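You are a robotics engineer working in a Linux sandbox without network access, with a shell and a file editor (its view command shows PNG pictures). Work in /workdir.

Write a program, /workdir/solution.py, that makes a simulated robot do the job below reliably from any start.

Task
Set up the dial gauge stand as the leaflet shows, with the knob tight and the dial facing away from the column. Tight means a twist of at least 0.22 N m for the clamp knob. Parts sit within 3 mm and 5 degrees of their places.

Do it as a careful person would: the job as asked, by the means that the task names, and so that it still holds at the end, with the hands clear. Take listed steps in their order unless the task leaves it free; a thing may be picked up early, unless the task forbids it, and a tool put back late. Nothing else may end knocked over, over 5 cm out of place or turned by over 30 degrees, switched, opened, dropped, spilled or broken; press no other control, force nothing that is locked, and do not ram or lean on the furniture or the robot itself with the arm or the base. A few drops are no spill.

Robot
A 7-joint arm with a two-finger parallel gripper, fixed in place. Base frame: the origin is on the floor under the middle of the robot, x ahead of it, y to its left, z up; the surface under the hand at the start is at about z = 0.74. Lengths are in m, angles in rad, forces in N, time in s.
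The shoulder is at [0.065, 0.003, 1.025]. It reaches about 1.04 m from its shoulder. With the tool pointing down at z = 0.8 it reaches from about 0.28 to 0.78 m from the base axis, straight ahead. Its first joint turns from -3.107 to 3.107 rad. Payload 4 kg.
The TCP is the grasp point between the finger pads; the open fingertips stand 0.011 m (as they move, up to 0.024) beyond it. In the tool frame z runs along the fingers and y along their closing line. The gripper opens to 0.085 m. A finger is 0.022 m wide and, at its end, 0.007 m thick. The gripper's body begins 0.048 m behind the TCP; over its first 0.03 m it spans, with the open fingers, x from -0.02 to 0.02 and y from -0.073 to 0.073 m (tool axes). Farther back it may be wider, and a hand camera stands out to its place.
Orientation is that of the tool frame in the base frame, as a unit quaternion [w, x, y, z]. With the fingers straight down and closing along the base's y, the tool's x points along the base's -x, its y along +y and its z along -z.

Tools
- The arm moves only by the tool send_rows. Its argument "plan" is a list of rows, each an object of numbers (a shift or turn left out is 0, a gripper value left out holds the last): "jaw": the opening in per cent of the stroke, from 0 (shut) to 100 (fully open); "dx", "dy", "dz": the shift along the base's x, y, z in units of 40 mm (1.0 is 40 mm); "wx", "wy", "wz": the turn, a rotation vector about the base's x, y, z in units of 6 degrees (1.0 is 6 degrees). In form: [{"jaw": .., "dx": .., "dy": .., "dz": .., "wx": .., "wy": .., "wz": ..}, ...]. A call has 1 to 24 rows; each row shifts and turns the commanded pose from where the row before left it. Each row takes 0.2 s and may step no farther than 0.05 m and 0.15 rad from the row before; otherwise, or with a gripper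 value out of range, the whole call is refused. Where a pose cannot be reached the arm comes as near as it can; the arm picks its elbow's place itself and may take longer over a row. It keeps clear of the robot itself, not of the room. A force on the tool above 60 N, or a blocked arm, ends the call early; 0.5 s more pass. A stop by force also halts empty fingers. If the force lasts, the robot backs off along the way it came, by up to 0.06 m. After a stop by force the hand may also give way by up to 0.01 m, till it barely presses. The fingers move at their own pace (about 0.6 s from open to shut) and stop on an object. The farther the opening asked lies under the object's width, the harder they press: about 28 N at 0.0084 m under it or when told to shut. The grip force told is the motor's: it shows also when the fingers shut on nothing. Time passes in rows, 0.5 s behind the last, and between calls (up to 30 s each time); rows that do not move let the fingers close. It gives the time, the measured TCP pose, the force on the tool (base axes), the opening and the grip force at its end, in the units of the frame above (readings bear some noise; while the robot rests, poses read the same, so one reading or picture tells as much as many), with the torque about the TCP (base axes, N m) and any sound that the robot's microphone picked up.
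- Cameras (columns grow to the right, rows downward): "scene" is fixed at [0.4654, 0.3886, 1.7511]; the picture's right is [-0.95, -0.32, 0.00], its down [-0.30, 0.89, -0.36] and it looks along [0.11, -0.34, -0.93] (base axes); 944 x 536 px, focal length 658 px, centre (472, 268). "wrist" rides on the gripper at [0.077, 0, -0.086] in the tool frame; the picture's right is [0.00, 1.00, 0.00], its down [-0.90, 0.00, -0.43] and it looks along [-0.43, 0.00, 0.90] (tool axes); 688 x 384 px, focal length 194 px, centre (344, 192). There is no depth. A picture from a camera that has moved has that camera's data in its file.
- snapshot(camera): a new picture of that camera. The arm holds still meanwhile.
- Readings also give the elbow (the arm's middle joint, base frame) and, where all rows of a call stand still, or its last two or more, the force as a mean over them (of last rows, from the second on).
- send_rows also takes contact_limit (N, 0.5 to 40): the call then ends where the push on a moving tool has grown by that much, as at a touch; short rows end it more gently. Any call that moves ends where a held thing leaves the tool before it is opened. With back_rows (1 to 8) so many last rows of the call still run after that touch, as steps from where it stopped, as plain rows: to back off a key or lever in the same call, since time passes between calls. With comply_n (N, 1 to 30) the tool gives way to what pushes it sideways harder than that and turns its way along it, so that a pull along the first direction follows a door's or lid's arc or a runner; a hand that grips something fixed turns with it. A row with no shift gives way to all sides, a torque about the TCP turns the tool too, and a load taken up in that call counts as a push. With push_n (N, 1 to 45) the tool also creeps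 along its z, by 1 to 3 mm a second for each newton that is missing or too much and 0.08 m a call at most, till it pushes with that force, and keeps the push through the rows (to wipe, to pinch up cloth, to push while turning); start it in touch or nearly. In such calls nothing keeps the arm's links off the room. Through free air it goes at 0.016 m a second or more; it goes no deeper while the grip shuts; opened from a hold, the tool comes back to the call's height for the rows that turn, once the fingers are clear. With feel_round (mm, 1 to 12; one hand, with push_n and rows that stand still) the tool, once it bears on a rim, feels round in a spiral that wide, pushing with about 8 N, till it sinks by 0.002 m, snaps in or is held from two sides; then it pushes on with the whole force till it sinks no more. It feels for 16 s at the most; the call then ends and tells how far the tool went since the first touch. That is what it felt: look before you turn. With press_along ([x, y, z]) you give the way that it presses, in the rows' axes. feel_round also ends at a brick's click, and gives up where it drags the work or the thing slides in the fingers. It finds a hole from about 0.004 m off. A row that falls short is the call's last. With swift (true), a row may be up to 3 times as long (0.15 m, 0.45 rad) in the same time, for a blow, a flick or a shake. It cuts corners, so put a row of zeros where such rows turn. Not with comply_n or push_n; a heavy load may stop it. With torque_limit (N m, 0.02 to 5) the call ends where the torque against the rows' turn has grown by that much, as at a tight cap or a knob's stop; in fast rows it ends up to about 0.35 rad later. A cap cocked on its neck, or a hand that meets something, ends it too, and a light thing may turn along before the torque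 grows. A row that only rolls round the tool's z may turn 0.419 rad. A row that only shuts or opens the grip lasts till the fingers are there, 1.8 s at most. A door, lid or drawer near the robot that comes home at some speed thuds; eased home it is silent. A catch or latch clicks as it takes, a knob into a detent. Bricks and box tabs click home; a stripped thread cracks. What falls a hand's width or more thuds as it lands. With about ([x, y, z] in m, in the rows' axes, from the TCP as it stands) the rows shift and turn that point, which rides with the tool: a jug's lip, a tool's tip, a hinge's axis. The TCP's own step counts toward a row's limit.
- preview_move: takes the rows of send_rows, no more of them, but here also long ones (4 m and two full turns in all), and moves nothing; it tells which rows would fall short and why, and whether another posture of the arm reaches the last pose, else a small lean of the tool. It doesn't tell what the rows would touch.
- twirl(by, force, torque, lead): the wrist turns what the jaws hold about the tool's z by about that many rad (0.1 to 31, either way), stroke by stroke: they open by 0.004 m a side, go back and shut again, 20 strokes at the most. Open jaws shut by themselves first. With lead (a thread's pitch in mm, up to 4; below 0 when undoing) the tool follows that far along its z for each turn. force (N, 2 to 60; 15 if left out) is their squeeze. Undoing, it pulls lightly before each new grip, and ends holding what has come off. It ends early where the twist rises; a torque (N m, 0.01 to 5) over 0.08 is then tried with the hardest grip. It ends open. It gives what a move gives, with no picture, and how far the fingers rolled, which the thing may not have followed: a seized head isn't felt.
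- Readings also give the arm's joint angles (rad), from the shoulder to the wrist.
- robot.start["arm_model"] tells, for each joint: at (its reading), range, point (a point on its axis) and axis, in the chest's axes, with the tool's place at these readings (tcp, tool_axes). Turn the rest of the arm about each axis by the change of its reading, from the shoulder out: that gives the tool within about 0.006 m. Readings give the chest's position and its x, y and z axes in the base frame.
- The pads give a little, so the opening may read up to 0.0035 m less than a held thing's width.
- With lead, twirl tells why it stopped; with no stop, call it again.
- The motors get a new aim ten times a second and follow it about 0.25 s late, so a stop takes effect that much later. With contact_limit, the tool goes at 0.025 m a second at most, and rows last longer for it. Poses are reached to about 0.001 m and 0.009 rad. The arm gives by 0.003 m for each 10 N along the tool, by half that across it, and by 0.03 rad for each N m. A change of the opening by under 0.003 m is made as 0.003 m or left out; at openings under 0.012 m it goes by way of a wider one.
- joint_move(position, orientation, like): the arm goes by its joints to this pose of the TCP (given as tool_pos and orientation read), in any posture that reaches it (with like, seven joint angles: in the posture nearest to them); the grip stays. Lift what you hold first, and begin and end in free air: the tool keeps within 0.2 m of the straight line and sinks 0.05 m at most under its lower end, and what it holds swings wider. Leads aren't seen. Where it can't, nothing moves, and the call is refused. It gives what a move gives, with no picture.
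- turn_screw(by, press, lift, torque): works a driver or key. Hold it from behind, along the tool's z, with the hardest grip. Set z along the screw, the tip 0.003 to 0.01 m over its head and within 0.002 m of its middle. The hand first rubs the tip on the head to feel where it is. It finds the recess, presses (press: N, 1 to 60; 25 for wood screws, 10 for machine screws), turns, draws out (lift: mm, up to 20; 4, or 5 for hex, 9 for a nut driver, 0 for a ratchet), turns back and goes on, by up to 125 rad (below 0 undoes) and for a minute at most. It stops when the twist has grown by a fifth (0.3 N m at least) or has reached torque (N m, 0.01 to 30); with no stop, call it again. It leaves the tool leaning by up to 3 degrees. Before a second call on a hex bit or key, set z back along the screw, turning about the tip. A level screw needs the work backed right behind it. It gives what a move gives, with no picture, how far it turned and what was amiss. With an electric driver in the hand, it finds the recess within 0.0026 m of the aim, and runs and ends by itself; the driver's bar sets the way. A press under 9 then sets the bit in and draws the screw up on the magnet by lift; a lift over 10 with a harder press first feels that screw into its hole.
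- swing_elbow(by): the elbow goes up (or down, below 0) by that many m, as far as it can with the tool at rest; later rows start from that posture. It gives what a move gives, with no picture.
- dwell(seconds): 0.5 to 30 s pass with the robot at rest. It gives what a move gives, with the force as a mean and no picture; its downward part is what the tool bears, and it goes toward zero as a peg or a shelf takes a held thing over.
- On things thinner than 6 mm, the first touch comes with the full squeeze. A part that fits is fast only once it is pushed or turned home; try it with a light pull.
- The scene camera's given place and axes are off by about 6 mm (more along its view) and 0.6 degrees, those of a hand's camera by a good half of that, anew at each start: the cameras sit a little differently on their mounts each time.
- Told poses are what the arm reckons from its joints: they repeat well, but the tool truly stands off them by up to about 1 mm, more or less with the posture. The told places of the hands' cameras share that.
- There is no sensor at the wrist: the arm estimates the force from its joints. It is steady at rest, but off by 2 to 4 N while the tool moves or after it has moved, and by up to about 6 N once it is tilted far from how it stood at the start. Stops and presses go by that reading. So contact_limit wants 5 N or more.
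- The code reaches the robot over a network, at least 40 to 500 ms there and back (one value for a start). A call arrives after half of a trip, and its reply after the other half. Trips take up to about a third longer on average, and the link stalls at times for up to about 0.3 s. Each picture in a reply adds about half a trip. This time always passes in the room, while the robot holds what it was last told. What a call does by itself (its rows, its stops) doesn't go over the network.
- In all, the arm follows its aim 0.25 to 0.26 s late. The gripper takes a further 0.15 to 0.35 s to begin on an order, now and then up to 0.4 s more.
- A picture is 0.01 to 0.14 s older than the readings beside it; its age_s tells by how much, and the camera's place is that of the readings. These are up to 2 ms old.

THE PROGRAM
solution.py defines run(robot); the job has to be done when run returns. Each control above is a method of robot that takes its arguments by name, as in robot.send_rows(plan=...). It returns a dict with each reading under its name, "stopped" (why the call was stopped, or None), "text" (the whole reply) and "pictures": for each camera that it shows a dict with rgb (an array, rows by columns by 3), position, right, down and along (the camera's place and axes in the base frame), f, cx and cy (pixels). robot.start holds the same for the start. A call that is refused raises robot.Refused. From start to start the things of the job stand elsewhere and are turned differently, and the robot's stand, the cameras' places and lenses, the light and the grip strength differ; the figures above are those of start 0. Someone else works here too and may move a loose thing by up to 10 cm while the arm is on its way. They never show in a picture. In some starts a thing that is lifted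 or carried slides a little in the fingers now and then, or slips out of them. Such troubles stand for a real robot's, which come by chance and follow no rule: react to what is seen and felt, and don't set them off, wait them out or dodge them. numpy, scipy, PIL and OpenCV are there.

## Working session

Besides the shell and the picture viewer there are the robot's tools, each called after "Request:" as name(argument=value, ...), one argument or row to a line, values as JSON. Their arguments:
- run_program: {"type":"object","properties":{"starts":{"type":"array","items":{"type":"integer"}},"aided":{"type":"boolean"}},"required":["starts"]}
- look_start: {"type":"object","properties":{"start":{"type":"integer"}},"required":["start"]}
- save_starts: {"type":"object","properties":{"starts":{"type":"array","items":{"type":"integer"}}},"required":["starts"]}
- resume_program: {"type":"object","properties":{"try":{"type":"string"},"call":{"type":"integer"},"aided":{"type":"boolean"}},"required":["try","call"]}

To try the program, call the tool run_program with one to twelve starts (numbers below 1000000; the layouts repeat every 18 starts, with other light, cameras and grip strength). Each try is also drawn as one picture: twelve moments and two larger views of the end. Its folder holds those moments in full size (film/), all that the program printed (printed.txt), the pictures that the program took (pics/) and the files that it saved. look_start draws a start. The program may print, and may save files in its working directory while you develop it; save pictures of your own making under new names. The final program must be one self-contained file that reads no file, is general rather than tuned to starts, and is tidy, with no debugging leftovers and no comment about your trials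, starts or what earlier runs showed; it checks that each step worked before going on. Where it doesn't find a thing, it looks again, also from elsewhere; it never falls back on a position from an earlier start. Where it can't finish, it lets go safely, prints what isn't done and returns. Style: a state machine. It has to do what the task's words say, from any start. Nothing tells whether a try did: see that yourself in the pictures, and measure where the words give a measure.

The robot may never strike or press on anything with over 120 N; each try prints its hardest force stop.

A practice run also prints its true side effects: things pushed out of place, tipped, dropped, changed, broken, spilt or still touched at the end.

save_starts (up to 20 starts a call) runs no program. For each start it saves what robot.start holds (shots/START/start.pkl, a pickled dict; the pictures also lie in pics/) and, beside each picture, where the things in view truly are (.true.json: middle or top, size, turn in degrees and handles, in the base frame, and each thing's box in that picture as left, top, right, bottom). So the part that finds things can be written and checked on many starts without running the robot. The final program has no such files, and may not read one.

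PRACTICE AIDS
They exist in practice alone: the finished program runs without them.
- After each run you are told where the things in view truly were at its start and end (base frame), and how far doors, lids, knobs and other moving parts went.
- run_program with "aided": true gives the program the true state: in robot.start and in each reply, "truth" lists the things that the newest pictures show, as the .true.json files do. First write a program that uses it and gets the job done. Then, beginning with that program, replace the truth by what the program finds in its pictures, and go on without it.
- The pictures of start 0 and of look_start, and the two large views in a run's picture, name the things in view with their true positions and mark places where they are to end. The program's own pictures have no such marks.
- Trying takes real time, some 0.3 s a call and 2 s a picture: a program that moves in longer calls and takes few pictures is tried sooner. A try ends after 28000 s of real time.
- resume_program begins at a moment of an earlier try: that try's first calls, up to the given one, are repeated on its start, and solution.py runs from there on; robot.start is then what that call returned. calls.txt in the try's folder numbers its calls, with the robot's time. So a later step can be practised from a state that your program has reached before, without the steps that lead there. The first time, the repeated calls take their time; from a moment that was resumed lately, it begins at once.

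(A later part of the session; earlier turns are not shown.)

```bash
cd /workdir && cat src/c_vision.py
```

```text
# ---------------------------------------------------------------------------- vision

class View:
    """A picture of the hand camera. mount is the camera's error on its mount, shared by all views."""

    def __init__(self, picture, mount, tool, opening):
        axes = np.array([picture["right"], picture["down"], picture["along"]], float).T
        self.told = Pose(picture["position"], Rotation.from_matrix(axes).as_matrix())
        self.focal, self.centre = picture["f"], np.array([picture["cx"], picture["cy"]]) - 0.5
        self.mount, self.tool = mount, tool
        rgb = np.asarray(picture["rgb"], np.float32)
        self.size = np.array(rgb.shape[1::-1])
        self.image = cv2.GaussianBlur(rgb * (140 / max(np.median(rgb), 1)), (0, 0), 0.6)
        self.fingers = [solid.placed(tool) for solid in gripper(opening)]
        self.free = ~self.covered(self.fingers + [HAND_BODY[0].placed(tool)], 3)
        self.tones = {name: np.rint(255 * fit).astype(np.uint8) for name, fit in self.find_tones().items()}

    @property
    def camera(self):
        return self.told * Pose(self.mount[:3], turn(self.mount[3:]))

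    def tone(self, name):
        return self.tones[name] / np.float32(255)

    def pixels(self, points, camera=None):
        local = (camera or self.camera).local(points)
        return self.centre + self.focal * local[..., :2] / np.maximum(local[..., 2:], 0.004)

    def sample(self, image, pixels, order=cv2.INTER_LINEAR):
        """The image at these pixels, 0 outside."""
        flat = np.clip(pixels, -9, 9999).astype(np.float32).reshape(-1, 2)
        rows = np.resize(flat, (len(flat) // 1024 + 1, 1024, 2))
        values = cv2.remap(image, rows[..., 0], rows[..., 1], order).reshape(-1, *image.shape[2:])
        return values[:len(flat)].reshape(pixels.shape[:-1] + image.shape[2:])

    def covered(self, solids, margin):
        """The pixels that these solids cover."""
        mask = np.zeros(self.size[::-1], np.uint8)
        camera = self.camera
        for solid in solids:
            points = solid.skin(0.008 if solid.is_round else 0.03)
            points = points[camera.local(points)[:, 2] > 0.015]
            if len(points) > 2:
                cv2.fillConvexPoly(mask, cv2.convexHull(np.rint(self.pixels(points)).astype(np.int32)), 1)
        return cv2.dilate(mask, np.ones((2 * margin + 1,) * 2, np.uint8)) > 0

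    def find_tones(self):
        """For each tone, how well each pixel fits it, judged against the green bench around it."""
        log = np.log(cv2.GaussianBlur(self.image, (0, 0), 0.6) + 8)
        red, green, blue = log.transpose(2, 0, 1)
        colour = np.dstack([log.mean(2), green - (red + blue) / 2, blue - red])
        calm = cv2.GaussianBlur(colour, (0, 0), 2)
        neutral = np.median(calm[..., 1][~self.free])
        green = max(np.percentile(calm[..., 1][self.free], 75) - neutral, 0.04)
        greenest = self.free & (calm[..., 1] > neutral + 0.45 * green)
        usual = np.median(calm[greenest], 0) if greenest.any() else np.array([5, neutral + green, 0])
        bench = (greenest & (np.abs(calm[..., 2] - usual[2]) < 0.12)).astype(np.float32)[..., None]

        def around(image):
            small = cv2.resize(image, None, fx=1 / 8, fy=1 / 8, interpolation=cv2.INTER_AREA)
            return cv2.resize(cv2.GaussianBlur(small, (0, 0), 3), tuple(self.size.tolist()))

        local = (around(calm * bench) + 0.01 * usual) / (around(bench)[..., None] + 0.01)
        light, greener, bluer = (colour - local).astype(np.float32).transpose(2, 0, 1)
        is_blue, is_brass = ramp(bluer, 0.17, 0.3), ramp(-bluer, 0.15, 0.25)
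        plain = (1 - is_blue) * (1 - is_brass)
        grey = ramp(-greener / np.maximum(local[..., 1] - neutral, 0.04), 0.3, 0.62).astype(np.float32)
        bench = plain * (1 - grey) * ramp(light, -1.1, -0.8) * ramp(-light, -0.3, -0.18)
        return {"bench": bench, "blue": is_blue, "brass": is_brass, "hole": ramp(-light, 0.1, 0.4),
                "black": plain * (1 - bench) * ramp(-light, 0.15, 0.45),
                "granite": plain * (1 - bench) * ramp(-light, -0.25, 0.0),
                "steel": plain * (1 - bench) * ramp(light, -0.5, -0.25),
                "white": plain * (1 - bench) * ramp(light, 0.0, 0.2),
                "rod": np.maximum(1 - bench, ramp(np.abs(light), 0.1, 0.25)), "paper": 1 - bench}

    def seen_edges(self, thing, pose, blockers, step):
        """The thing's edge points (in its own frame) and tangents that this view can show."""
        eye = self.camera.p
        points, tangents = thing.edges(pose.local(eye), step)
        placed = pose(points)
        pixels = self.pixels(placed)
        seen = ((pixels > 6) & (pixels < self.size - 7)).all(1) & (self.camera.local(placed)[:, 2] > 0.02)
        for solid in self.fingers + list(blockers):
            seen &= ~solid.hides(eye, placed, 0.0006)
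        along = self.pixels(pose(points + 1e-4 * tangents)) - pixels
        seen &= norm(along) * norm(placed - eye) > 0.3e-4 * self.focal
        return points[seen], tangents[seen]

    def normals(self, points, tangents):
        along = self.pixels(points + 1e-4 * tangents) - self.pixels(points)
        return along[..., ::-1] * [-1, 1] / (norm(along)[..., None] + 1e-12)

    def nearest_edges(self, points, tangents, reach):
        """Where the picture has an edge across each point, that way across, and how clear it is."""
        pixels, normals = self.pixels(points), self.normals(points, tangents)
        offsets = np.arange(-reach - 1, reach + 1.01, 0.25)
        line = pixels[:, None] + offsets[:, None] * normals[:, None]
        profile = sum(self.sample(self.image, line + k * normals[:, None, ::-1] * [1, -1], cv2.INTER_CUBIC)
                      for k in (-1, 0, 1)) / 3
        slope = norm(profile[:, 4:] - profile[:, :-4])
        before, here, after, offsets = slope[:, :-2], slope[:, 1:-1], slope[:, 2:], offsets[3:-3]
        merit = here * (here >= before) * (here > after) * np.exp(-0.5 * (offsets / reach) ** 2)
        best = np.arange(len(points)), merit.argmax(1)
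        bend = np.minimum((before - 2 * here + after)[best], -1e-6)
        found = offsets[best[1]] + 0.125 * (before - after)[best] / bend
        return pixels + found[:, None] * normals, normals, (merit[best] > 0) * ramp(here[best], 3, 15)

    def edge_match(self, points, tangents):
        """How well the picture's edges follow each set of points, from 0 to 1."""
        pixels, normals = self.pixels(points), self.normals(points, tangents)
        across = norm(self.sample(self.image, pixels + normals) - self.sample(self.image, pixels - normals))
        beside = normals[..., ::-1] * [1, -1]
        along = norm(self.sample(self.image, pixels + beside) - self.sample(self.image, pixels - beside))
        return (np.maximum(across - along, 0) / (across + 15)).mean(-1)


def best_of(sightings):
    """The best of these pairs of a merit and a pose."""
    return max(sightings, key=lambda sighting: sighting[0])


def fit(views, thing, pose, spread, frame=None, blockers=(), reaches=(4, 3, 2, 1.5, 1.5), mount_spread=None):
    """Fit the thing's edges to the views; return its pose and the share of edge points that agree.

    spread tells how far the pose may be off in the six ways of frame (0 holds one fast). With
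    mount_spread, the camera's mount is fitted too.
    """
    frame = frame or Pose(pose(thing.middle))
    spread = np.r_[spread, np.zeros(6) if mount_spread is None else mount_spread]
    free = np.flatnonzero(spread)
    mount, change, share = views[0].mount, np.zeros(12), 0.0
    first_mount = mount.copy()
    for reach in reaches:
        now, matches = pose.nudged(change[:6], frame), []
        for view in views:
            step = 2.5 * norm(now.p - view.camera.p) / view.focal
            points, tangents = view.seen_edges(thing, now, blockers, step)
            if len(points):
                matches.append((view, points) + view.nearest_edges(now(points), tangents @ now.R.T, reach))
        if sum(len(match[1]) for match in matches) < 10:
            return now, 0.0

        def misses(trial):
            moved, shifted = pose.nudged(trial[:6], frame), first_mount + trial[6:]
            on_mount = Pose(shifted[:3], turn(shifted[3:]))
            return np.concatenate([((view.pixels(moved(points), view.told * on_mount) - found) * normals).sum(1)
                                   for view, points, found, normals, _ in matches])

        clear = np.concatenate([match[4] for match in matches])
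        miss, step = misses(change), np.zeros(len(free))
        slopes = np.array([misses(change + 1e-6 * np.eye(12)[k]) - miss for k in free]).T / 1e-6
        for _ in range(8):
            weight = clear / (1 + ((miss + slopes @ step) / (0.3 * reach)) ** 2) ** 2 / 0.5 ** 2
            step = -np.linalg.solve(slopes.T * weight @ slopes + np.diag(spread[free] ** -2.0),
                                    slopes.T @ (weight * miss) + change[free] / spread[free] ** 2)
        change[free] += step
        mount[:] = first_mount + change[6:]
        share = np.mean((np.abs(miss + slopes @ step) < 0.7) * ramp(clear, 0, 0.3))
    return pose.nudged(change[:6], frame), share


def agreement(view, thing, pose, blockers=()):
    """The share of the thing's edge points that the view shows where this pose has them."""
    return fit([view], thing, pose, [0.0005, 0.0005, 0.0005, 0, 0, 0], Pose(pose.p), blockers, reaches=(1.5,))[1]


def best_match(views, thing, pose, steps, frame, blockers=()):
    """The pose, nudged by that one of the steps with which the views show its edges best."""
    poses = [pose.nudged(step, frame) for step in steps]
    merits = -1e-3 * norm(steps)
    for view in views:
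        points, tangents = view.seen_edges(thing, pose, blockers, 3 * norm(pose.p - view.camera.p) / view.focal)
        if len(points):
            merits += len(points) * view.edge_match(np.array([each(points) for each in poses]),
                                                    np.array([tangents @ each.R.T for each in poses]))
    return poses[merits.argmax()]


def follow(views, thing, pose, blockers, reach=0.004):
    """Fit a resting thing that lies within reach of this pose; return its pose and the share as fit does."""
    frame = Pose(pose(thing.middle))
    views = closest_views(views, frame.p, 4)
    shifts = np.arange(-reach, reach + 1e-6, 0.001)
    yaws = np.linspace(-0.15, 0.15, 11) if thing.shows_yaw(pose) else [0]
    pose = best_match(views, thing, pose, grid(shifts, shifts, [0], [0], [0], yaws), frame, blockers)
    return fit(views, thing, pose, [0.002, 0.002, 0, 0, 0, 0.2 * max(yaws)], blockers=blockers,
               reaches=(2.5, 2, 1.5, 1.5))


class Outline:
    """The edges of a part just where one view shows them: a model by which small slides can be told."""

    def __init__(self, view, part, pose, blockers):
        points, tangents = view.seen_edges(part, pose, blockers, 2 * norm(pose.p - view.camera.p) / view.focal)
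        if len(points):
            found, _, clear = view.nearest_edges(pose(points), tangents @ pose.R.T, 2)
            local = view.camera.local(pose(points))
            local[:, :2] = (found - view.centre) / view.focal * local[:, 2:]
            points, tangents = pose.local(view.camera(local))[clear > 0.5], tangents[clear > 0.5]
        self.points, self.tangents = points, tangents

    def edges(self, eye, step):
        return self.points, self.tangents


class Pattern:
    """How a thing looks from above as it rests: points that show its tones, and points around it."""

    def __init__(self, thing, resting):
        self.thing, self.resting = thing, resting
        self.period = thing.period or FULL * thing.shows_yaw(resting)
        skin = resting(thing.skin)
        low, high = skin.min(0), skin.max(0)
        self.step = max(0.0025, np.sqrt(np.prod((high - low)[:2])) / 16)
        plan = grid(*[np.arange(low[k] - 0.012, high[k] + 0.012, self.step / 2) for k in (0, 1)])
        heights = np.linspace(low[2], high[2], 40)
        columns = np.dstack([np.repeat(plan[:, None], len(heights), 1), np.tile(heights, (len(plan), 1))])
        top, foot, gap = -np.ones(len(plan)), np.ones(len(plan)), np.ones(len(plan))
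        tones = np.full(len(plan), "", object)
        for solid in thing.placed(resting):
            distance = solid.distance(columns)
            inside = distance < 1e-4
            highest = np.where(inside, heights, -1).max(1)
            tones[highest > top] = solid.tone
            top, foot = np.maximum(top, highest), np.minimum(foot, np.where(inside, heights, 1).min(1))
            gap = np.minimum(gap, distance.min(1))
        points = np.c_[plan, top]
        for centre, radius, tone in thing.circles:
            off = resting.local(points) - centre
            tones[(norm(off[:, :2]) < radius) & (np.abs(off[:, 2]) < 0.001)] = tone
        shuffled = np.random.default_rng(0).permutation
        inner = np.flatnonzero(top >= 0)
        self.inner = []
        for tone in sorted(set(tones[inner])):
            chosen = shuffled(inner[tones[inner] == tone])
            self.inner.append((tone, points[chosen[:max(12, int(60 * len(chosen) / len(inner)))]]))
        self.inner.sort(key=lambda group: -len(group[1]))
        outer = shuffled(np.flatnonzero((gap > 0.002) & (gap < 0.004 + self.step / 2)))[:48]
        nearest = inner[norm(plan[outer, None] - plan[inner]).argmin(1)]
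        self.outer, self.outward = plan[outer], plan[outer] - plan[nearest]
        self.heights = foot[nearest], top[nearest]
        self.rim = plan[nearest] - 0.002 * self.outward / norm(self.outward)[:, None]

    def score(self, views, masks, places, ground):
        """How well the views show the thing at each place (x, y, yaw), with the solid ground around it."""
        cos, sin, level = np.cos(places[:, 2:]), np.sin(places[:, 2:]), ground.top

        def spun(points):
            return np.dstack([cos * points[:, 0] - sin * points[:, 1], sin * points[:, 0] + cos * points[:, 1]])

        def placed(points, heights):
            flat = spun(points) + places[:, None, :2]
            return np.dstack([flat, np.broadcast_to(level + heights, flat.shape[:2])])

        telling = {"black": "paper"} if ground.tone == "granite" else {}        # there, only gloss shows on black
        inner = [(telling.get(tone, tone), placed(points, points[:, 2])) for tone, points in self.inner]
        sums, shown = np.zeros((2, 2, len(places))), np.zeros(len(places))
        for view, mask in zip(views, masks):
            way = np.c_[places[:, :2], np.full(len(places), level)] - view.camera.p
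            steep = -way[:, 2] / norm(way)
            near = steep > 0.5
            if not near.any():
                continue

            def seen(tone, points):
                return view.sample(np.dstack([tone * mask, mask]), view.pixels(points[near])).sum(1).T

            facing = (spun(self.outward) * way[:, None, :2]).sum(2) < 0
            outer = placed(self.outer, np.where(facing, *self.heights))
            inside = sum(seen(view.tone(tone), points) for tone, points in inner)
            outside = seen(view.tone(ground.tone), outer)
            if ground.tone != "bench":      # too like the parts in tone, so the step in colour must tell
                pixels = view.pixels(outer[near]), view.pixels(placed(self.rim, self.heights[1])[near])
                beyond, within = (np.log(view.sample(view.image, each) + 30) for each in pixels)
                outside[0] = (ramp(norm(beyond - within), 0.1, 0.3) * view.sample(mask, pixels[0])).sum(1)
            sums[:, :, near] += np.array([inside, outside]) * steep[near] ** 4
            shown[near] = np.maximum(shown[near], inside[1] / sum(points.shape[1] for _, points in inner))
        inside, outside = sums[:, 0] / (sums[:, 1] + 1e-6)
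        return inside * ramp(outside, 0.25, 0.92) * ramp(shown, 0.35, 0.7)

    def likely_places(self, views, masks, ground):
        """The places on the ground that are worth scoring: the thing's main tone with ground near it."""
        tone, points = self.inner[0]
        anchor, across = points.mean(0), span(norm(ground.half[:2]), self.step)
        spots = ground.pose.p + grid(across, across, [ground.half[2]])
        spots = spots[ground.distance(spots) < 0.002] + anchor[2] * Z
        rim = circle(0, norm(self.outer - anchor[:2]).max(), 1)[0]
        worth = np.zeros(len(spots), bool)
        for view, mask in zip(views, masks):
            way = spots - view.camera.p
            nearby = cv2.blur(view.tone(tone) * mask, (7, 7))
            hits = np.flatnonzero((way[:, 2] < -0.5 * norm(way)) & (view.sample(nearby, view.pixels(spots)) > 0.3))
            if len(hits):
                hits = hits[view.sample(view.tone(ground.tone), view.pixels(spots[hits, None] + rim)).mean(1) > 0.3]
            worth[hits] = True
        yaws = np.arange(0, self.period, np.pi / 12) if self.period else np.zeros(1)
        return np.vstack([np.c_[(spots[worth] - turn(yaw * Z) @ anchor)[:, :2], np.full(worth.sum(), yaw)]
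                          for yaw in yaws])

    def search(self, views, known, ground):
        """The merit, from 0 to 1, of the thing's likeliest pose on the ground, and that pose. known are other solids."""
        masks = [(view.free & ~view.covered(known, 1)).astype(np.float32) for view in views]
        places = self.likely_places(views, masks, ground)
        scores = np.concatenate([self.score(views, masks, some, ground)
                                 for some in np.array_split(places, len(places) // 4000 + 1)])
        best = 0.0, None
        for _ in range(4):
            if not len(scores) or scores.max() < max(0.25, 0.8 * best[0]):
                break
            place = places[scores.argmax()]
            scores[(norm(places[:, :2] - place[:2]) < 0.02) & (np.abs(wrap(places[:, 2] - place[2])) < 0.6)] = 0
            steps = np.linspace(-1, 1, 5)
            finer = place + grid(steps * self.step, steps * self.step, steps * 0.18 if self.period else [0])
            place = finer[self.score(views, masks, finer, ground).argmax()]
            pose = Pose([*place[:2], ground.top], turn(place[2] * Z)) * self.resting
            pose, share = follow(views, self.thing, pose, known)
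            flat = pose * self.resting.inverse()
            place = np.array([[*flat.p[:2], np.arctan2(flat.R[1, 0], flat.R[0, 0])]])
            merit = self.score(views, masks, place, ground)[0] * (0.5 + 0.5 * ramp(share, 0.2, 0.8))
            best = best_of([best, (merit, pose)])
        return best


class Clues:
    """What a view tells of a thing in any pose: which way its edges run, and how far it sees unhindered."""

    def __init__(self, view, known, tone):
        self.view, self.camera, self.tone = view, view.camera, view.tone(tone)
        rays = (grid(*[np.arange(0.5, size, 2) for size in view.size]) - view.centre) / view.focal
        rays = self.camera(np.c_[rays, np.ones(len(rays))])
        depth = np.min([np.minimum(solid.met(self.camera.p, rays), 9) for solid in known], 0)
        depth = cv2.resize(depth.reshape(-1, view.size[1] // 2).T, view.free.shape[::-1], None, 0, 0, cv2.INTER_NEAREST)
        self.depth = (depth * view.free).astype(np.float32)
        across, down = (cv2.Sobel(np.log(view.image + 30), -1, *order) for order in ((1, 0), (0, 1)))
        doubled = np.dstack([(down ** 2 - across ** 2).sum(2), -2 * (across * down).sum(2)])
        self.edges = doubled / ((across ** 2 + down ** 2).sum(2)[..., None] + 0.6)      # at twice their angle
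        self.edges[cv2.morphologyEx(self.depth, cv2.MORPH_GRADIENT, np.ones((5, 5))) > 0.015] *= 0.2

    def unhindered(self, local):
        """The pixels of points in the camera's frame, and which of them nothing known hides."""
        pixels = self.view.pixels(local, Pose())
        return pixels, self.view.sample(self.depth, pixels, cv2.INTER_NEAREST) > np.abs(local[..., 2]) - 0.002

    def for_middle(self, spots):
        """How far the tone at each spot speaks for the thing's middle being there."""
        pixels, seen = self.unhindered(self.camera.local(spots))
        return seen * (self.view.sample(cv2.blur(self.tone, (9, 9)), pixels) - 0.7)

    def for_outline(self, points, tangents, blur):
        """How far the view speaks for each outline, which is given in the camera's frame."""
        pixels, seen = self.unhindered(points)
        along = (tangents[..., :2] * points[..., 2:] - points[..., :2] * tangents[..., 2:]) @ [1, 1j]
        edges = self.view.sample(cv2.GaussianBlur(self.edges, (0, 0), blur), pixels) @ [1, 1j]
        agreement = np.clip((edges * along.conj() / (along + 1e-12)).real * (1 + blur), -1, 1)
        inner = self.view.sample(self.tone, 0.85 * pixels + 0.15 * pixels.mean(1, keepdims=True))
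        return (seen * (agreement + inner - 1.25)).mean(1)


def search_askew(views, thing, known, level, centre, radius):
    """The merit and the pose of a thing that may lean on anything: guesses are culled and bred in turn."""
    rng, brood = np.random.default_rng(0), 15000
    clues = [Clues(view, known, "rod" if thing is GAUGE else thing.solids[0].tone) for view in views]
    sides = Rotation.random(150, rng).apply(Z)
    outlines = [np.hstack(thing.edges(thing.middle + 0.2 * side, 0.002)) for side in sides]
    lengths = np.array([len(outline) for outline in outlines])
    outlines = np.array([rng.choice(outline, 60) for outline in outlines]) - np.r_[thing.middle, 0, 0, 0]

    def evidence(middles, axes, blur):
        total = -1.0 * (np.minimum(clearance(middles[:, None], known), middles[:, 2] - level) < 0.003)
        for clue in clues:
            local, spin = clue.camera.local(middles), axes.transpose(0, 2, 1) @ clue.camera.R
            side = (np.einsum("nij,nj->ni", spin, -local) @ sides.T).argmax(1)
            points, tangents = local[:, None] + outlines[side, :, :3] @ spin, outlines[side, :, 3:] @ spin
            total += clue.for_outline(points, tangents, blur) * lengths[side] / lengths.mean()
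        return total

    spots = centre * FLAT + grid(span(radius, 0.005), span(radius, 0.005), level + np.arange(0.008, 0.14, 0.005))
    away = np.min([solid.distance(spots) for solid in known if thing.period or solid.tone != "paper"], 0)
    if thing.period:                    # a thing with an arm may stand up on it, a round one lies against something
        away = np.minimum(away, spots[:, 2] - level)
    spots = spots[(away > 0.006) & (away < 0.7 * norm(thing.skin - thing.middle).max() + 0.005)]
    if not len(spots):
        return 0.0, None
    votes = sum(clue.for_middle(spots) for clue in clues)
    middles = rng.choice(spots[votes >= min(0.5 * votes.max(), votes.max())], 8 * brood)
    axes = Rotation.random(8 * brood, rng).as_matrix()
    for blur, kept in ((3, 2000), (3, 1000), (2.5, 600), (2, 400), (1.5, 200), (1, 100), (1, 50), (1, 8)):
        order = np.argsort(-np.concatenate([evidence(middles[k:k + 5000], axes[k:k + 5000], blur)
                                            for k in range(0, len(axes), 5000)]))
        cells = np.rint(np.c_[middles / 0.01, axes[:, :, 2] / 0.4, axes[:, :, 0] / 0.4 * bool(thing.period)])
        parents = np.resize(order[np.sort(np.unique(cells[order], axis=0, return_index=True)[1])[:kept]], brood)
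        shake = rng.normal(size=(brood, 6)) * rng.random((brood, 1)) * blur
        spins = np.outer(rng.random(brood) * (rng.random(brood) < 0.3), FULL * Z)
        shake[:kept] = spins[:kept] = 0
        middles = middles[parents] + 0.0015 * shake[:, :3]
        axes = (Rotation.from_rotvec(0.08 * shake[:, 3:]).as_matrix() @ axes[parents]
                @ Rotation.from_rotvec(spins).as_matrix())
    sightings = []
    for middle, axis in zip(middles[:kept], axes):
        pose, share = fit(views, thing, Pose(middle, axis) * Pose(-thing.middle), [0.003] * 3 + [0.1] * 3,
                          blockers=known, reaches=(3, 2, 1.5, 1.5))
        room = min(clearance(pose(thing.skin), known), pose(thing.skin)[:, 2].min() - level)
        seen = evidence(pose(thing.middle)[None], pose.R[None], 1)[0]
        sightings.append(((seen - 0.5) / 1.4 * ramp(share, 0.3, 0.47) * ramp(room, -0.009, -0.005), pose))
        note("  askew", seen, share, room * 1000, pose)
    return best_of(sightings)


def shows_other_side(view, pose):
    """Whether the gauge shows its plain back where this pose has the dial with its ten numbers, or the reverse."""
    eye = pose.local(view.camera.p)
    rings = np.linspace(0.015, 0.019, 5)[:, None, None] * circle(0, 1, 0.05)[0] + GAUGE.circles[0][0] * (eye[2] > 0)
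    light = np.log(view.sample(view.image, view.pixels(pose(rings)))[..., 1] + 10).mean(0)
    ripples = np.abs(np.fft.rfft(light)) / len(light)
    note("dial", eye[2] / norm(eye), 1000 * ripples[10], 1000 * ripples[7:14].mean())
    if abs(eye[2]) < 0.35 * norm(eye):
        return False
    return ripples[10] < 0.003 if eye[2] > 0 else ripples[10] > max(0.005, 2 * ripples[7:14].mean())


def closest_views(views, point, count):
    """The views that show the point best: from near, and clear of the fingers."""
    def shows(view):
        near = view.pixels(point + circle(0, 0.02, 1)[0])
        return (view.sample(view.free.astype(np.float32), near).mean() + 0.01) / norm(point - view.camera.p) ** 2

    ranked = sorted(views, key=shows, reverse=True)[:count]
    return [view for view in ranked if shows(view) > 0.5 * shows(ranked[0])]


def find_leaflet(views, level, base):
    """The pose of the leaflet that stands behind the base, by the bench in front of it and beside it."""
    up = LEAFLET.solids[0].pose.R[:, 2]
    across = np.outer(np.linspace(-0.2, 0.2, 11), Y)
    ends = [np.outer([0.02, 0.05, 0.08], up) + side * Y for side in (-1, 1)]
    groups = [("paper", across + 0.015 * up), ("bench", across - 0.012 * X)]
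    groups += [(tone, end * [1, half, 1]) for end in ends for tone, half in (("paper", 0.2), ("bench", 0.225))]
    best = 0.4, None
    feet = grid(base[0] + np.arange(0.06, 0.4, 0.008), base[1] + np.arange(-0.3, 0.3, 0.012), [level])
    for yaw in np.arange(-0.7, 0.71, 0.05):
        score = np.ones(len(feet))
        for tone, points in groups:
            points = feet[:, None] + points @ turn(yaw * Z).T
            sums = sum(view.sample(np.dstack([view.tone(tone) * view.free, view.free]), view.pixels(points)).sum(1)
                       for view in views)
            score *= sums[:, 0] / (sums[:, 1] + 0.1)
        best = best_of([best, (score.max(), Pose(feet[score.argmax()], turn(yaw * Z)))])
    if best[1] is None:
        return None
    return fit(closest_views(views, best[1].p, 3), LEAFLET, best[1], [0.01, 0.01, 0, 0, 0, 0.05],
               reaches=(8, 5, 3, 2))[0]
```

```bash
cd /workdir && cat src/d_arm.py src/e_plan.py
```

```text
# ---------------------------------------------------------------------------- the arm

def rows_for(shift, spin, step):
    count = int(max(norm(shift) / step, norm(spin) / 0.12)) + 1
    values = np.r_[shift / 0.04, np.degrees(spin) / 6] / count
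    return [dict(zip(("dx", "dy", "dz", "wx", "wy", "wz"), values.tolist()))] * count


class Arm:
    """The robot's controls in terms of poses, and a model of its joints with the elbow up."""

    def __init__(self, robot):
        self.robot, self.reading = robot, robot.start
        model = robot.start["arm_model"]
        points = np.array(model["point"] + [model["tcp"]]) + robot.start["chest position"]
        self.shoulder = np.r_[points[0, :2], points[1, 2]]
        self.links = norm(np.diff(points[1::2], axis=0))
        self.mount = np.zeros(6)
        self.aim = self.tool            # the commanded pose, from which rows go on

    @property
    def tool(self):
        return Pose(self.reading["tool_pos"], Rotation.from_quat(np.roll(self.reading["orientation"], -1)).as_matrix())

    @property
    def opening(self):
        return self.reading["width"]

    @property
    def force(self):
        return np.array(self.reading["force"])

    def tool_at(self, joints):
        upper = turn(joints[0] * Z) @ turn(joints[1] * Y)
        fore = upper @ turn(-joints[2] * Z) @ turn(joints[3] * Y)
        hand = fore @ turn(-joints[4] * Z) @ turn(joints[5] * Y) @ turn((np.pi - joints[6]) * Z)
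        return Pose(self.shoulder + self.links @ [upper[:, 2], fore[:, 2], hand[:, 2]], hand)

    def joints_for(self, tool):
        upper, fore, hand = self.links
        wrist = tool.p - hand * tool.R[:, 2] - self.shoulder
        elbow = np.arccos(np.clip((wrist @ wrist - upper ** 2 - fore ** 2) / (2 * upper * fore), -1, 1))
        swing = np.arctan2(wrist[1], wrist[0])
        lift = np.arctan2(norm(wrist[:2]), wrist[2]) - np.arctan2(fore * np.sin(elbow), upper + fore * np.cos(elbow))
        rest = (turn(swing * Z) @ turn((lift + elbow) * Y)).T @ tool.R @ turn(np.pi * Z)
        side = 1 if rest[0, 2] >= 0 else -1
        return np.array([swing, lift, 0, elbow, -np.arctan2(side * rest[1, 2], side * rest[0, 2]),
                         side * np.arccos(np.clip(rest[2, 2], -1, 1)),
                         -np.arctan2(side * rest[2, 1], -side * rest[2, 0])])

    def strain(self, tool):
        """How awkward the pose is for the arm: near 0 at ease, infinite out of reach."""
        _, _, _, elbow, _, bend, roll = np.abs(self.joints_for(tool))
        if not (0.15 < elbow < 2.45 and bend < 1.97 and roll < 2.85):
            return np.inf
        return 2 * ramp(-elbow, -0.7, -0.15) + 2 * ramp(-bend, -0.6, -0.1) + 0.1 * roll + ramp(roll, 2.4, 2.85)

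    def eased(self, tool):
        """The pose itself or, where it is just out of reach, leant outward a little."""
        axis = np.cross(tool.p, Z) / norm(tool.p[:2])
        leant = (tool.turned(angle * axis, tool.p) for angle in (0, 0.02, 0.04))
        return next((each for each in leant if self.strain(each) < np.inf), tool)

    def swing_path(self, joints, goal):
        """The poses that the tool passes when the arm goes by its joints."""
        last = self.joints_for(goal)
        count = 3 + int(np.abs(last - joints).max() / 0.15 + norm(self.tool_at(joints).p - goal.p) / 0.025)
        return [self.tool_at(each) for each in np.linspace(joints, last, count)]

    def do(self, control, **arguments):
        """Run a control; tell whether it ran to its end."""
        self.reading = getattr(self.robot, control)(**arguments)
        return not self.reading["stopped"]

    def swing(self, goal):
        """Go to goal by the joints or, where the robot refuses that, along the same path in rows."""
        try:
            done = self.do("joint_move", position=goal.p.tolist(), like=self.joints_for(goal).tolist(),
                           orientation=np.roll(Rotation.from_matrix(goal.R).as_quat(), 1).tolist())
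        except self.robot.Refused:
            path = [self.aim] + self.swing_path(np.array(self.reading["joint angles"]), goal)[1:]
            done = self.send([row for a, b in itertools.pairwise(path)
                              for row in rows_for(b.p - a.p, turn_vector(b.R @ a.R.T), 0.03)])
        self.aim = goal if done else self.tool
        return done and norm(self.tool.p - goal.p) < 0.01

    def send(self, rows, **options):
        return all(self.do("send_rows", plan=rows[sent:sent + 24], **options) for sent in range(0, len(rows), 24))

    def shift(self, by, spin=np.zeros(3), step=0.025, **options):
        """Shift and turn the tool in rows of at most step; tell whether it went all the way."""
        done = self.send(rows_for(by, spin, step), **options)
        share = 1 if done else (self.tool.p - self.aim.p) @ by / (by @ by + 1e-12)
        self.aim = Pose(self.aim.p + share * by, turn(share * spin) @ self.aim.R)
        if "measured one" in (self.reading["stopped"] or "") or norm(self.aim.p - self.tool.p) > 0.008:
            self.aim = self.tool
        return done

    def move(self, goal, **options):
        return self.shift(goal.p - self.aim.p, turn_vector(goal.R @ self.aim.R.T), **options)

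    def grip(self, opening):
        self.do("send_rows", plan=[{"jaw": float(np.clip(opening / 0.085 * 100, 0, 100))}])

    def look(self):
        return View(self.robot.snapshot(camera="wrist")["pictures"]["wrist"], self.mount, self.tool, self.opening)


# ---------------------------------------------------------------------------- planning

GAP = 0.012                 # how much wider than a part the fingers open
MARGIN = 0.02               # clearance on the way from place to place
TALLEST = 0.05              # on that way, everything stays above parts that have not been seen
GRIPS = [[hand_axes(*way) for way in np.radians(grid(np.arange(0, 360, step), np.arange(-180, 180, 7.5)))]
         for step in (15, 180)]                     # the tool's axes in the frame of a round part, and of a bar
Plan = namedtuple("Plan", "cost pose grip goal")    # where the part is, how it is taken, where it goes


class Grip(Pose):
    """The tool in the frame of a part, which is as wide as width between the fingers."""

    def __init__(self, pose, width):
        super().__init__(pose.p, pose.R)
        self.width = width


def line(a, b):
    return [a.shifted(share * (b.p - a.p)) for share in np.linspace(0, 1, 2 + int(norm(b.p - a.p) / 0.012))]


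class Bench:
    """What is known of the bench, its level and the place of each thing, and the ways over it."""

    def __init__(self, arm):
        self.arm, self.level, self.places = arm, 0.74, {}

    def patch(self, centre, radius, height=0.0, tone="bench"):
        """A round patch of the bench, or of a level top at this height above it."""
        return Solid(Pose([*centre[:2], self.level + height]), [radius, radius, 0], True, tone)

    def solids(self, *without):
        return [solid for thing, pose in self.places.items() if thing not in without for solid in thing.placed(pose)]

    def seat(self, part):
        return (self.places[part.host] if part.host in self.seated() else self.seat(part.host)) * part.seat

    def seated(self):
        """The base and the parts that sit in their places on it."""
        things = [BASE] if BASE in self.places else []
        for part in PARTS:
            if part.host in things and part in self.places:
                off = (self.places[part.host] * part.seat).inverse() * self.places[part]
                if norm(off.p) < 0.0027 and (norm(turn_vector(off.R)) if part.period else tilt(off)) < 0.07:
                    things.append(part)
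        return things

    def lose(self, part):
        """Till a missing part is found, keep clear of its seat: it may have dropped in there."""
        self.places[part] = self.seat(part).shifted(0.005 * Z)

    def in_guide(self, part, pose):
        """Whether the part at this pose is on its stub, column or bush, though perhaps not home."""
        off = pose(part.holds[0]) - self.seat(part)(part.holds[0])
        return norm(off[:2]) < 0.004 and -0.004 < off[2] < part.entry - 0.002 and part.entry > 0

    def stand(self):
        """One model of the base with the parts on it."""
        stand = Thing("stand", list(BASE.solids), period=FULL)
        for part in self.seated()[1:]:
            stand.add(part, self.places[BASE].inverse() * self.places[part])
        return stand

    def move_stand(self, pose):
        for part in self.seated()[1:]:
            self.places[part] = pose * self.places[BASE].inverse() * self.places[part]
        self.places[BASE] = pose

    def room(self, poses, skin, part=None, floor=0.0):
        """The least clearance of the skin at these poses, from the bench and from all but the part."""
        points = np.array([pose(skin) for pose in poses])
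        room = min(clearance(points, self.solids(part, LEAFLET)).min(), points[..., 2].min() - self.level - floor)
        if LEAFLET in self.places:
            room = min(room, clearance(points, LEAFLET.placed(self.places[LEAFLET])).min() - 0.012)
        return room

    def is_free(self, tool, skin, part=None):
        return self.arm.strain(tool) < np.inf and self.room([tool], skin, part, TALLEST) > MARGIN

    def route(self, goal, skin, part):
        """Two poses between which the arm can swing, with straight ways from here and to goal, or None."""
        def ways_out(pose):
            inward = -pose.p * FLAT / norm(pose.p[:2])
            least = min(self.room([pose], skin, part) - 0.002, 0.006)
            for up, back in itertools.product((0, 0.02, 0.035, 0.05, 0.07, 0.1, 0.14, 0.2), (0, 0.04, 0.12)):
                out = pose.shifted(up * Z + back * inward)
                if self.is_free(out, skin, part) and self.room(line(pose, out), skin, part) > least:
                    yield up + 1.5 * back, out

        start = self.arm.aim
        exits = list(ways_out(start))
        if self.room([start], skin, part, TALLEST) > MARGIN:
            exits.append((0, start))
        pairs = itertools.product(exits, list(ways_out(goal)))
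        for (length, out), (_, into) in sorted(pairs, key=lambda pair: 1.2 * pair[0][0] + pair[1][0]):
            joints = self.arm.joints_for(out) if length else np.array(self.arm.reading["joint angles"])
            if self.room(self.arm.swing_path(joints, into), skin, part, TALLEST) > 0.8 * MARGIN:
                return out, into
        return None

    def way_off(self, part, pose, height):
        """The shift that takes the part off its place: straight up or, from under the bracket, forward."""
        roofed = part is CYLINDER and self.room([pose.shifted(0.025 * Z)], part.skin, part) < 0
        return 0.004 * Z - 0.04 * self.places[BASE].R[:, 0] if roofed else height * Z

    def hover(self, part, pose, grip):
        """The tool drawn back from its grip till the fingertips are clear of the part."""
        points = grip.local(part.skin)
        nearest = points[np.abs(points[:, 0]) < 0.02, 2].min()
        return self.arm.eased(pose * grip * Pose((nearest - 0.012 - fingertip(grip.width + GAP)) * Z))

    def effort(self, tool):
        return self.arm.strain(tool) + tilt(tool, -1)

    def finger_room(self, part, pose, grip):
        """The clearance of the hand as it comes in round the part and shuts."""
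        tool, skin = pose * grip, hand_skin(grip.width + GAP)
        room = self.room([tool, tool.shifted(0.003 * Z)], hand_skin(grip.width), part)
        if room <= 0 or clearance(tool(skin), part.placed(pose)) < 0.002:
            return 0.0
        hover = self.hover(part, pose, grip)
        return min(room, self.room(line(tool, hover), skin, part)) if self.arm.strain(hover) < np.inf else 0.0

    def plan(self, part, pose, goals):
        """The best way to take the part at pose to one of the goals, or None.

        goals tells for a grip where the part may go, as pairs of an added cost and a pose.
        """
        def grip_at(axes, hold, depth):
            width = part.widths[hold]
            return Grip(Pose(part.holds[hold] - (fingertip(width) - depth) * axes[:, 2], axes), width)

        others, picks = self.solids(part), []
        for start, axes in itertools.product([pose * alias for alias in part.aliases], GRIPS[part is BRACKET]):
            slant = abs(start.R[2] @ axes[:, 1])
            if start.R[2] @ axes[:, 2] < -0.45 and slant < 0.6:
                picks += [(self.effort(start * grip_at(axes, hold, part.depths[0])) + 0.15 * hold + 2 * slant,
                           start, axes, hold) for hold in range(len(part.holds))]
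        best = Plan(np.inf, None, None, None)
        for cost, start, axes, hold in sorted(picks, key=lambda pick: pick[0]):
            if cost >= best.cost:
                break
            grips = [grip_at(axes, hold, depth) for depth in part.depths]
            drops = sorted(((extra + self.effort(goal * grips[0]), goal) for extra, goal in goals(grips[0])
                            if cost + extra < best.cost and tilt(goal * grips[0], -1) < 1.65), key=lambda drop: drop[0])
            if not drops or cost + drops[0][0] >= best.cost:
                continue
            eye = (start * grips[0])(CAMERA_ON_TOOL)
            cost += 3 * any(solid.hides(eye, start(part.holds[hold])) for solid in others)
            for rank, grip in enumerate(grips):
                room = self.finger_room(part, start, grip)
                base = cost + 0.1 * rank + 0.3 * ramp(-room, -0.0024, -0.0018) if room > 0.0018 else np.inf
                best = next((Plan(base + extra, start, grip, goal) for extra, goal in drops[:6]
                             if base + extra < best.cost and self.finger_room(part, goal, grip) > 0.0015), best)
        return best if best.grip else None

    def plan_fitting(self, part, pose):
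        """The best way to take the part from pose straight to its seat, or None.

        A gauge that does not lie face up may go in turned aside, to be turned right with a new grip.
        """
        seat = self.seat(part)
        most_tilt = {GAUGE: 1.6, CYLINDER: 1.4, KNOB: 0.01}.get(part, 0.8)
        falls = (0, 0.004, 0.008) if part is BUSH else (0,)
        asides = span(2, 0.25) if part is GAUGE and tilt(pose) > 1 else [0]

        def goals(grip):
            tool = seat * grip
            if tilt(tool, -1) > most_tilt:
                return []
            if part.period:
                return [(abs(tool.R[2, 1]) + 3 * abs(aside) + 3 * bool(aside), seat.turned(aside * Z, self.seat(BUSH).p))
                        for aside in asides]
            facing = np.arctan2(-grip.R[0, 1], grip.R[1, 1]) + np.pi
            return [(0.5 * abs(yaw) + 100 * fall, seat * Pose(fall * Z, turn((yaw - facing) * Z)))
                    for yaw in (0, -0.5, 0.5, -1, 1, -1.6, 1.6) for fall in falls]

        return self.plan(part, pose, goals) if part.lies_flat(pose) else None

    def free_spot(self, part, pose, views):
        """A bare spot of the bench within easy reach, near the part."""
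        spots = grid(np.arange(0.4, 0.72, 0.02), np.arange(-0.4, 0.5, 0.02), [self.level])
        patch = spots[:, None] + np.vstack([circle(0, radius, 0.03)[0] for radius in (0.03, 0.07)])
        seen = sum(view.sample(np.dstack([view.tone("bench") * view.free, view.free]), view.pixels(patch)).sum(1)
                   for view in views)
        room = np.min([solid.distance(spots + 0.01 * Z) for solid in self.solids(part)], 0)
        merit = (np.minimum(room, 0.12) - 0.1 * norm(spots - pose.p) - 0.3 * np.abs(norm(spots[:, :2]) - 0.56)
                 + 0.1 * np.minimum(seen[:, 0] / (seen[:, 1] + 1), 0.85))
        return spots[merit.argmax()]

    def plan_parking(self, part, pose, spot):
        """The best way to set the part down at the spot so that it is nearer to being fitted, or None."""
        goals = []
        for resting, yaw in itertools.product(part.restings, np.arange(0, FULL, np.pi / 6)):
            goal = Pose(spot, turn(yaw * Z)) * resting
            goal = goal.shifted((spot - goal(part.middle)) * FLAT)
            if tilt(goal) > tilt(pose) + 0.8 or self.room([goal.shifted(0.012 * Z)], part.skin, part) < 0.01:
                continue
            if part.shows_yaw(goal) or not yaw:
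                onward = self.plan_fitting(part, goal)
            if onward or tilt(goal) < tilt(pose) - 0.3 or norm((spot - pose.p)[:2]) > 0.05:
                cost = onward.cost if onward else 15 + 3 * tilt(goal)
                goals += [(cost + 100 * fall, goal.shifted(fall * Z)) for fall in (0, 0.005)]
        return self.plan(part, pose, lambda grip: goals)

    def plan_push(self, part, pose):
        """A pose of the shut fingers beside the part and a stroke that pushes it into the open, or None."""
        skin, points, others = hand_skin(0), pose(part.skin), self.solids(part)
        middle, best = pose(part.middle), (np.inf, None)
        body = np.vstack([solid.skin(0.008) for solid in part.placed(pose)[:2]])        # without the gauge's stem
        on_edge = part is BRACKET and abs(pose.R[2, 1]) > 0.95      # then a push at its top tips it flat
        height = points[:, 2].min() + (0.028 if on_edge else 0.004)
        least = min(clearance(points + 0.003 * Z, others) - 0.004, 0.002)
        for bearing, length in grid(np.arange(0, FULL, np.pi / 12), (0.02, 0.04, 0.08)):
            way = turn(bearing * Z) @ X
            swept = np.vstack([points + 0.003 * Z + share * length * way for share in (0.3, 0.6, 1)])
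            if clearance(swept, others) < least:
                continue
            there = points + length * way
            hemmed = np.max([ramp(-solid.distance(there), -0.04, 0) for solid in others], 0).mean()
            hemmed += on_edge * (1 - abs(way @ pose.R[:, 2]))
            rear, bulk = ((each[np.abs(each @ np.cross(Z, way)) < 0.012] @ way).min()
                          for each in (points - middle, body - middle))
            tip, stroke = middle + (rear - 0.016) * way, (bulk - rear + length + 0.008) * way
            for yaw, lean in grid(bearing + np.arange(4) * np.pi / 2, span(0.9, 0.45)):
                axes = hand_axes(yaw, lean)
                tool = Pose(tip - fingertip(0) * axes[:, 2], axes)
                tool = tool.shifted((height - tool(skin[skin[:, 2] > 0])[:, 2].min()) * Z)
                cost = (10 * hemmed + 10 * abs(norm(there.mean(0)[:2]) - 0.56)
                        + self.effort(tool) + self.effort(tool.shifted(stroke)))
                if (cost < best[0] and clearance(tool(skin), part.placed(pose)) > 0.002
                        and self.room(line(tool, tool.shifted(stroke)), skin, part) > 0.002):
                    best = cost, (tool, stroke)
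        return best[1]
```

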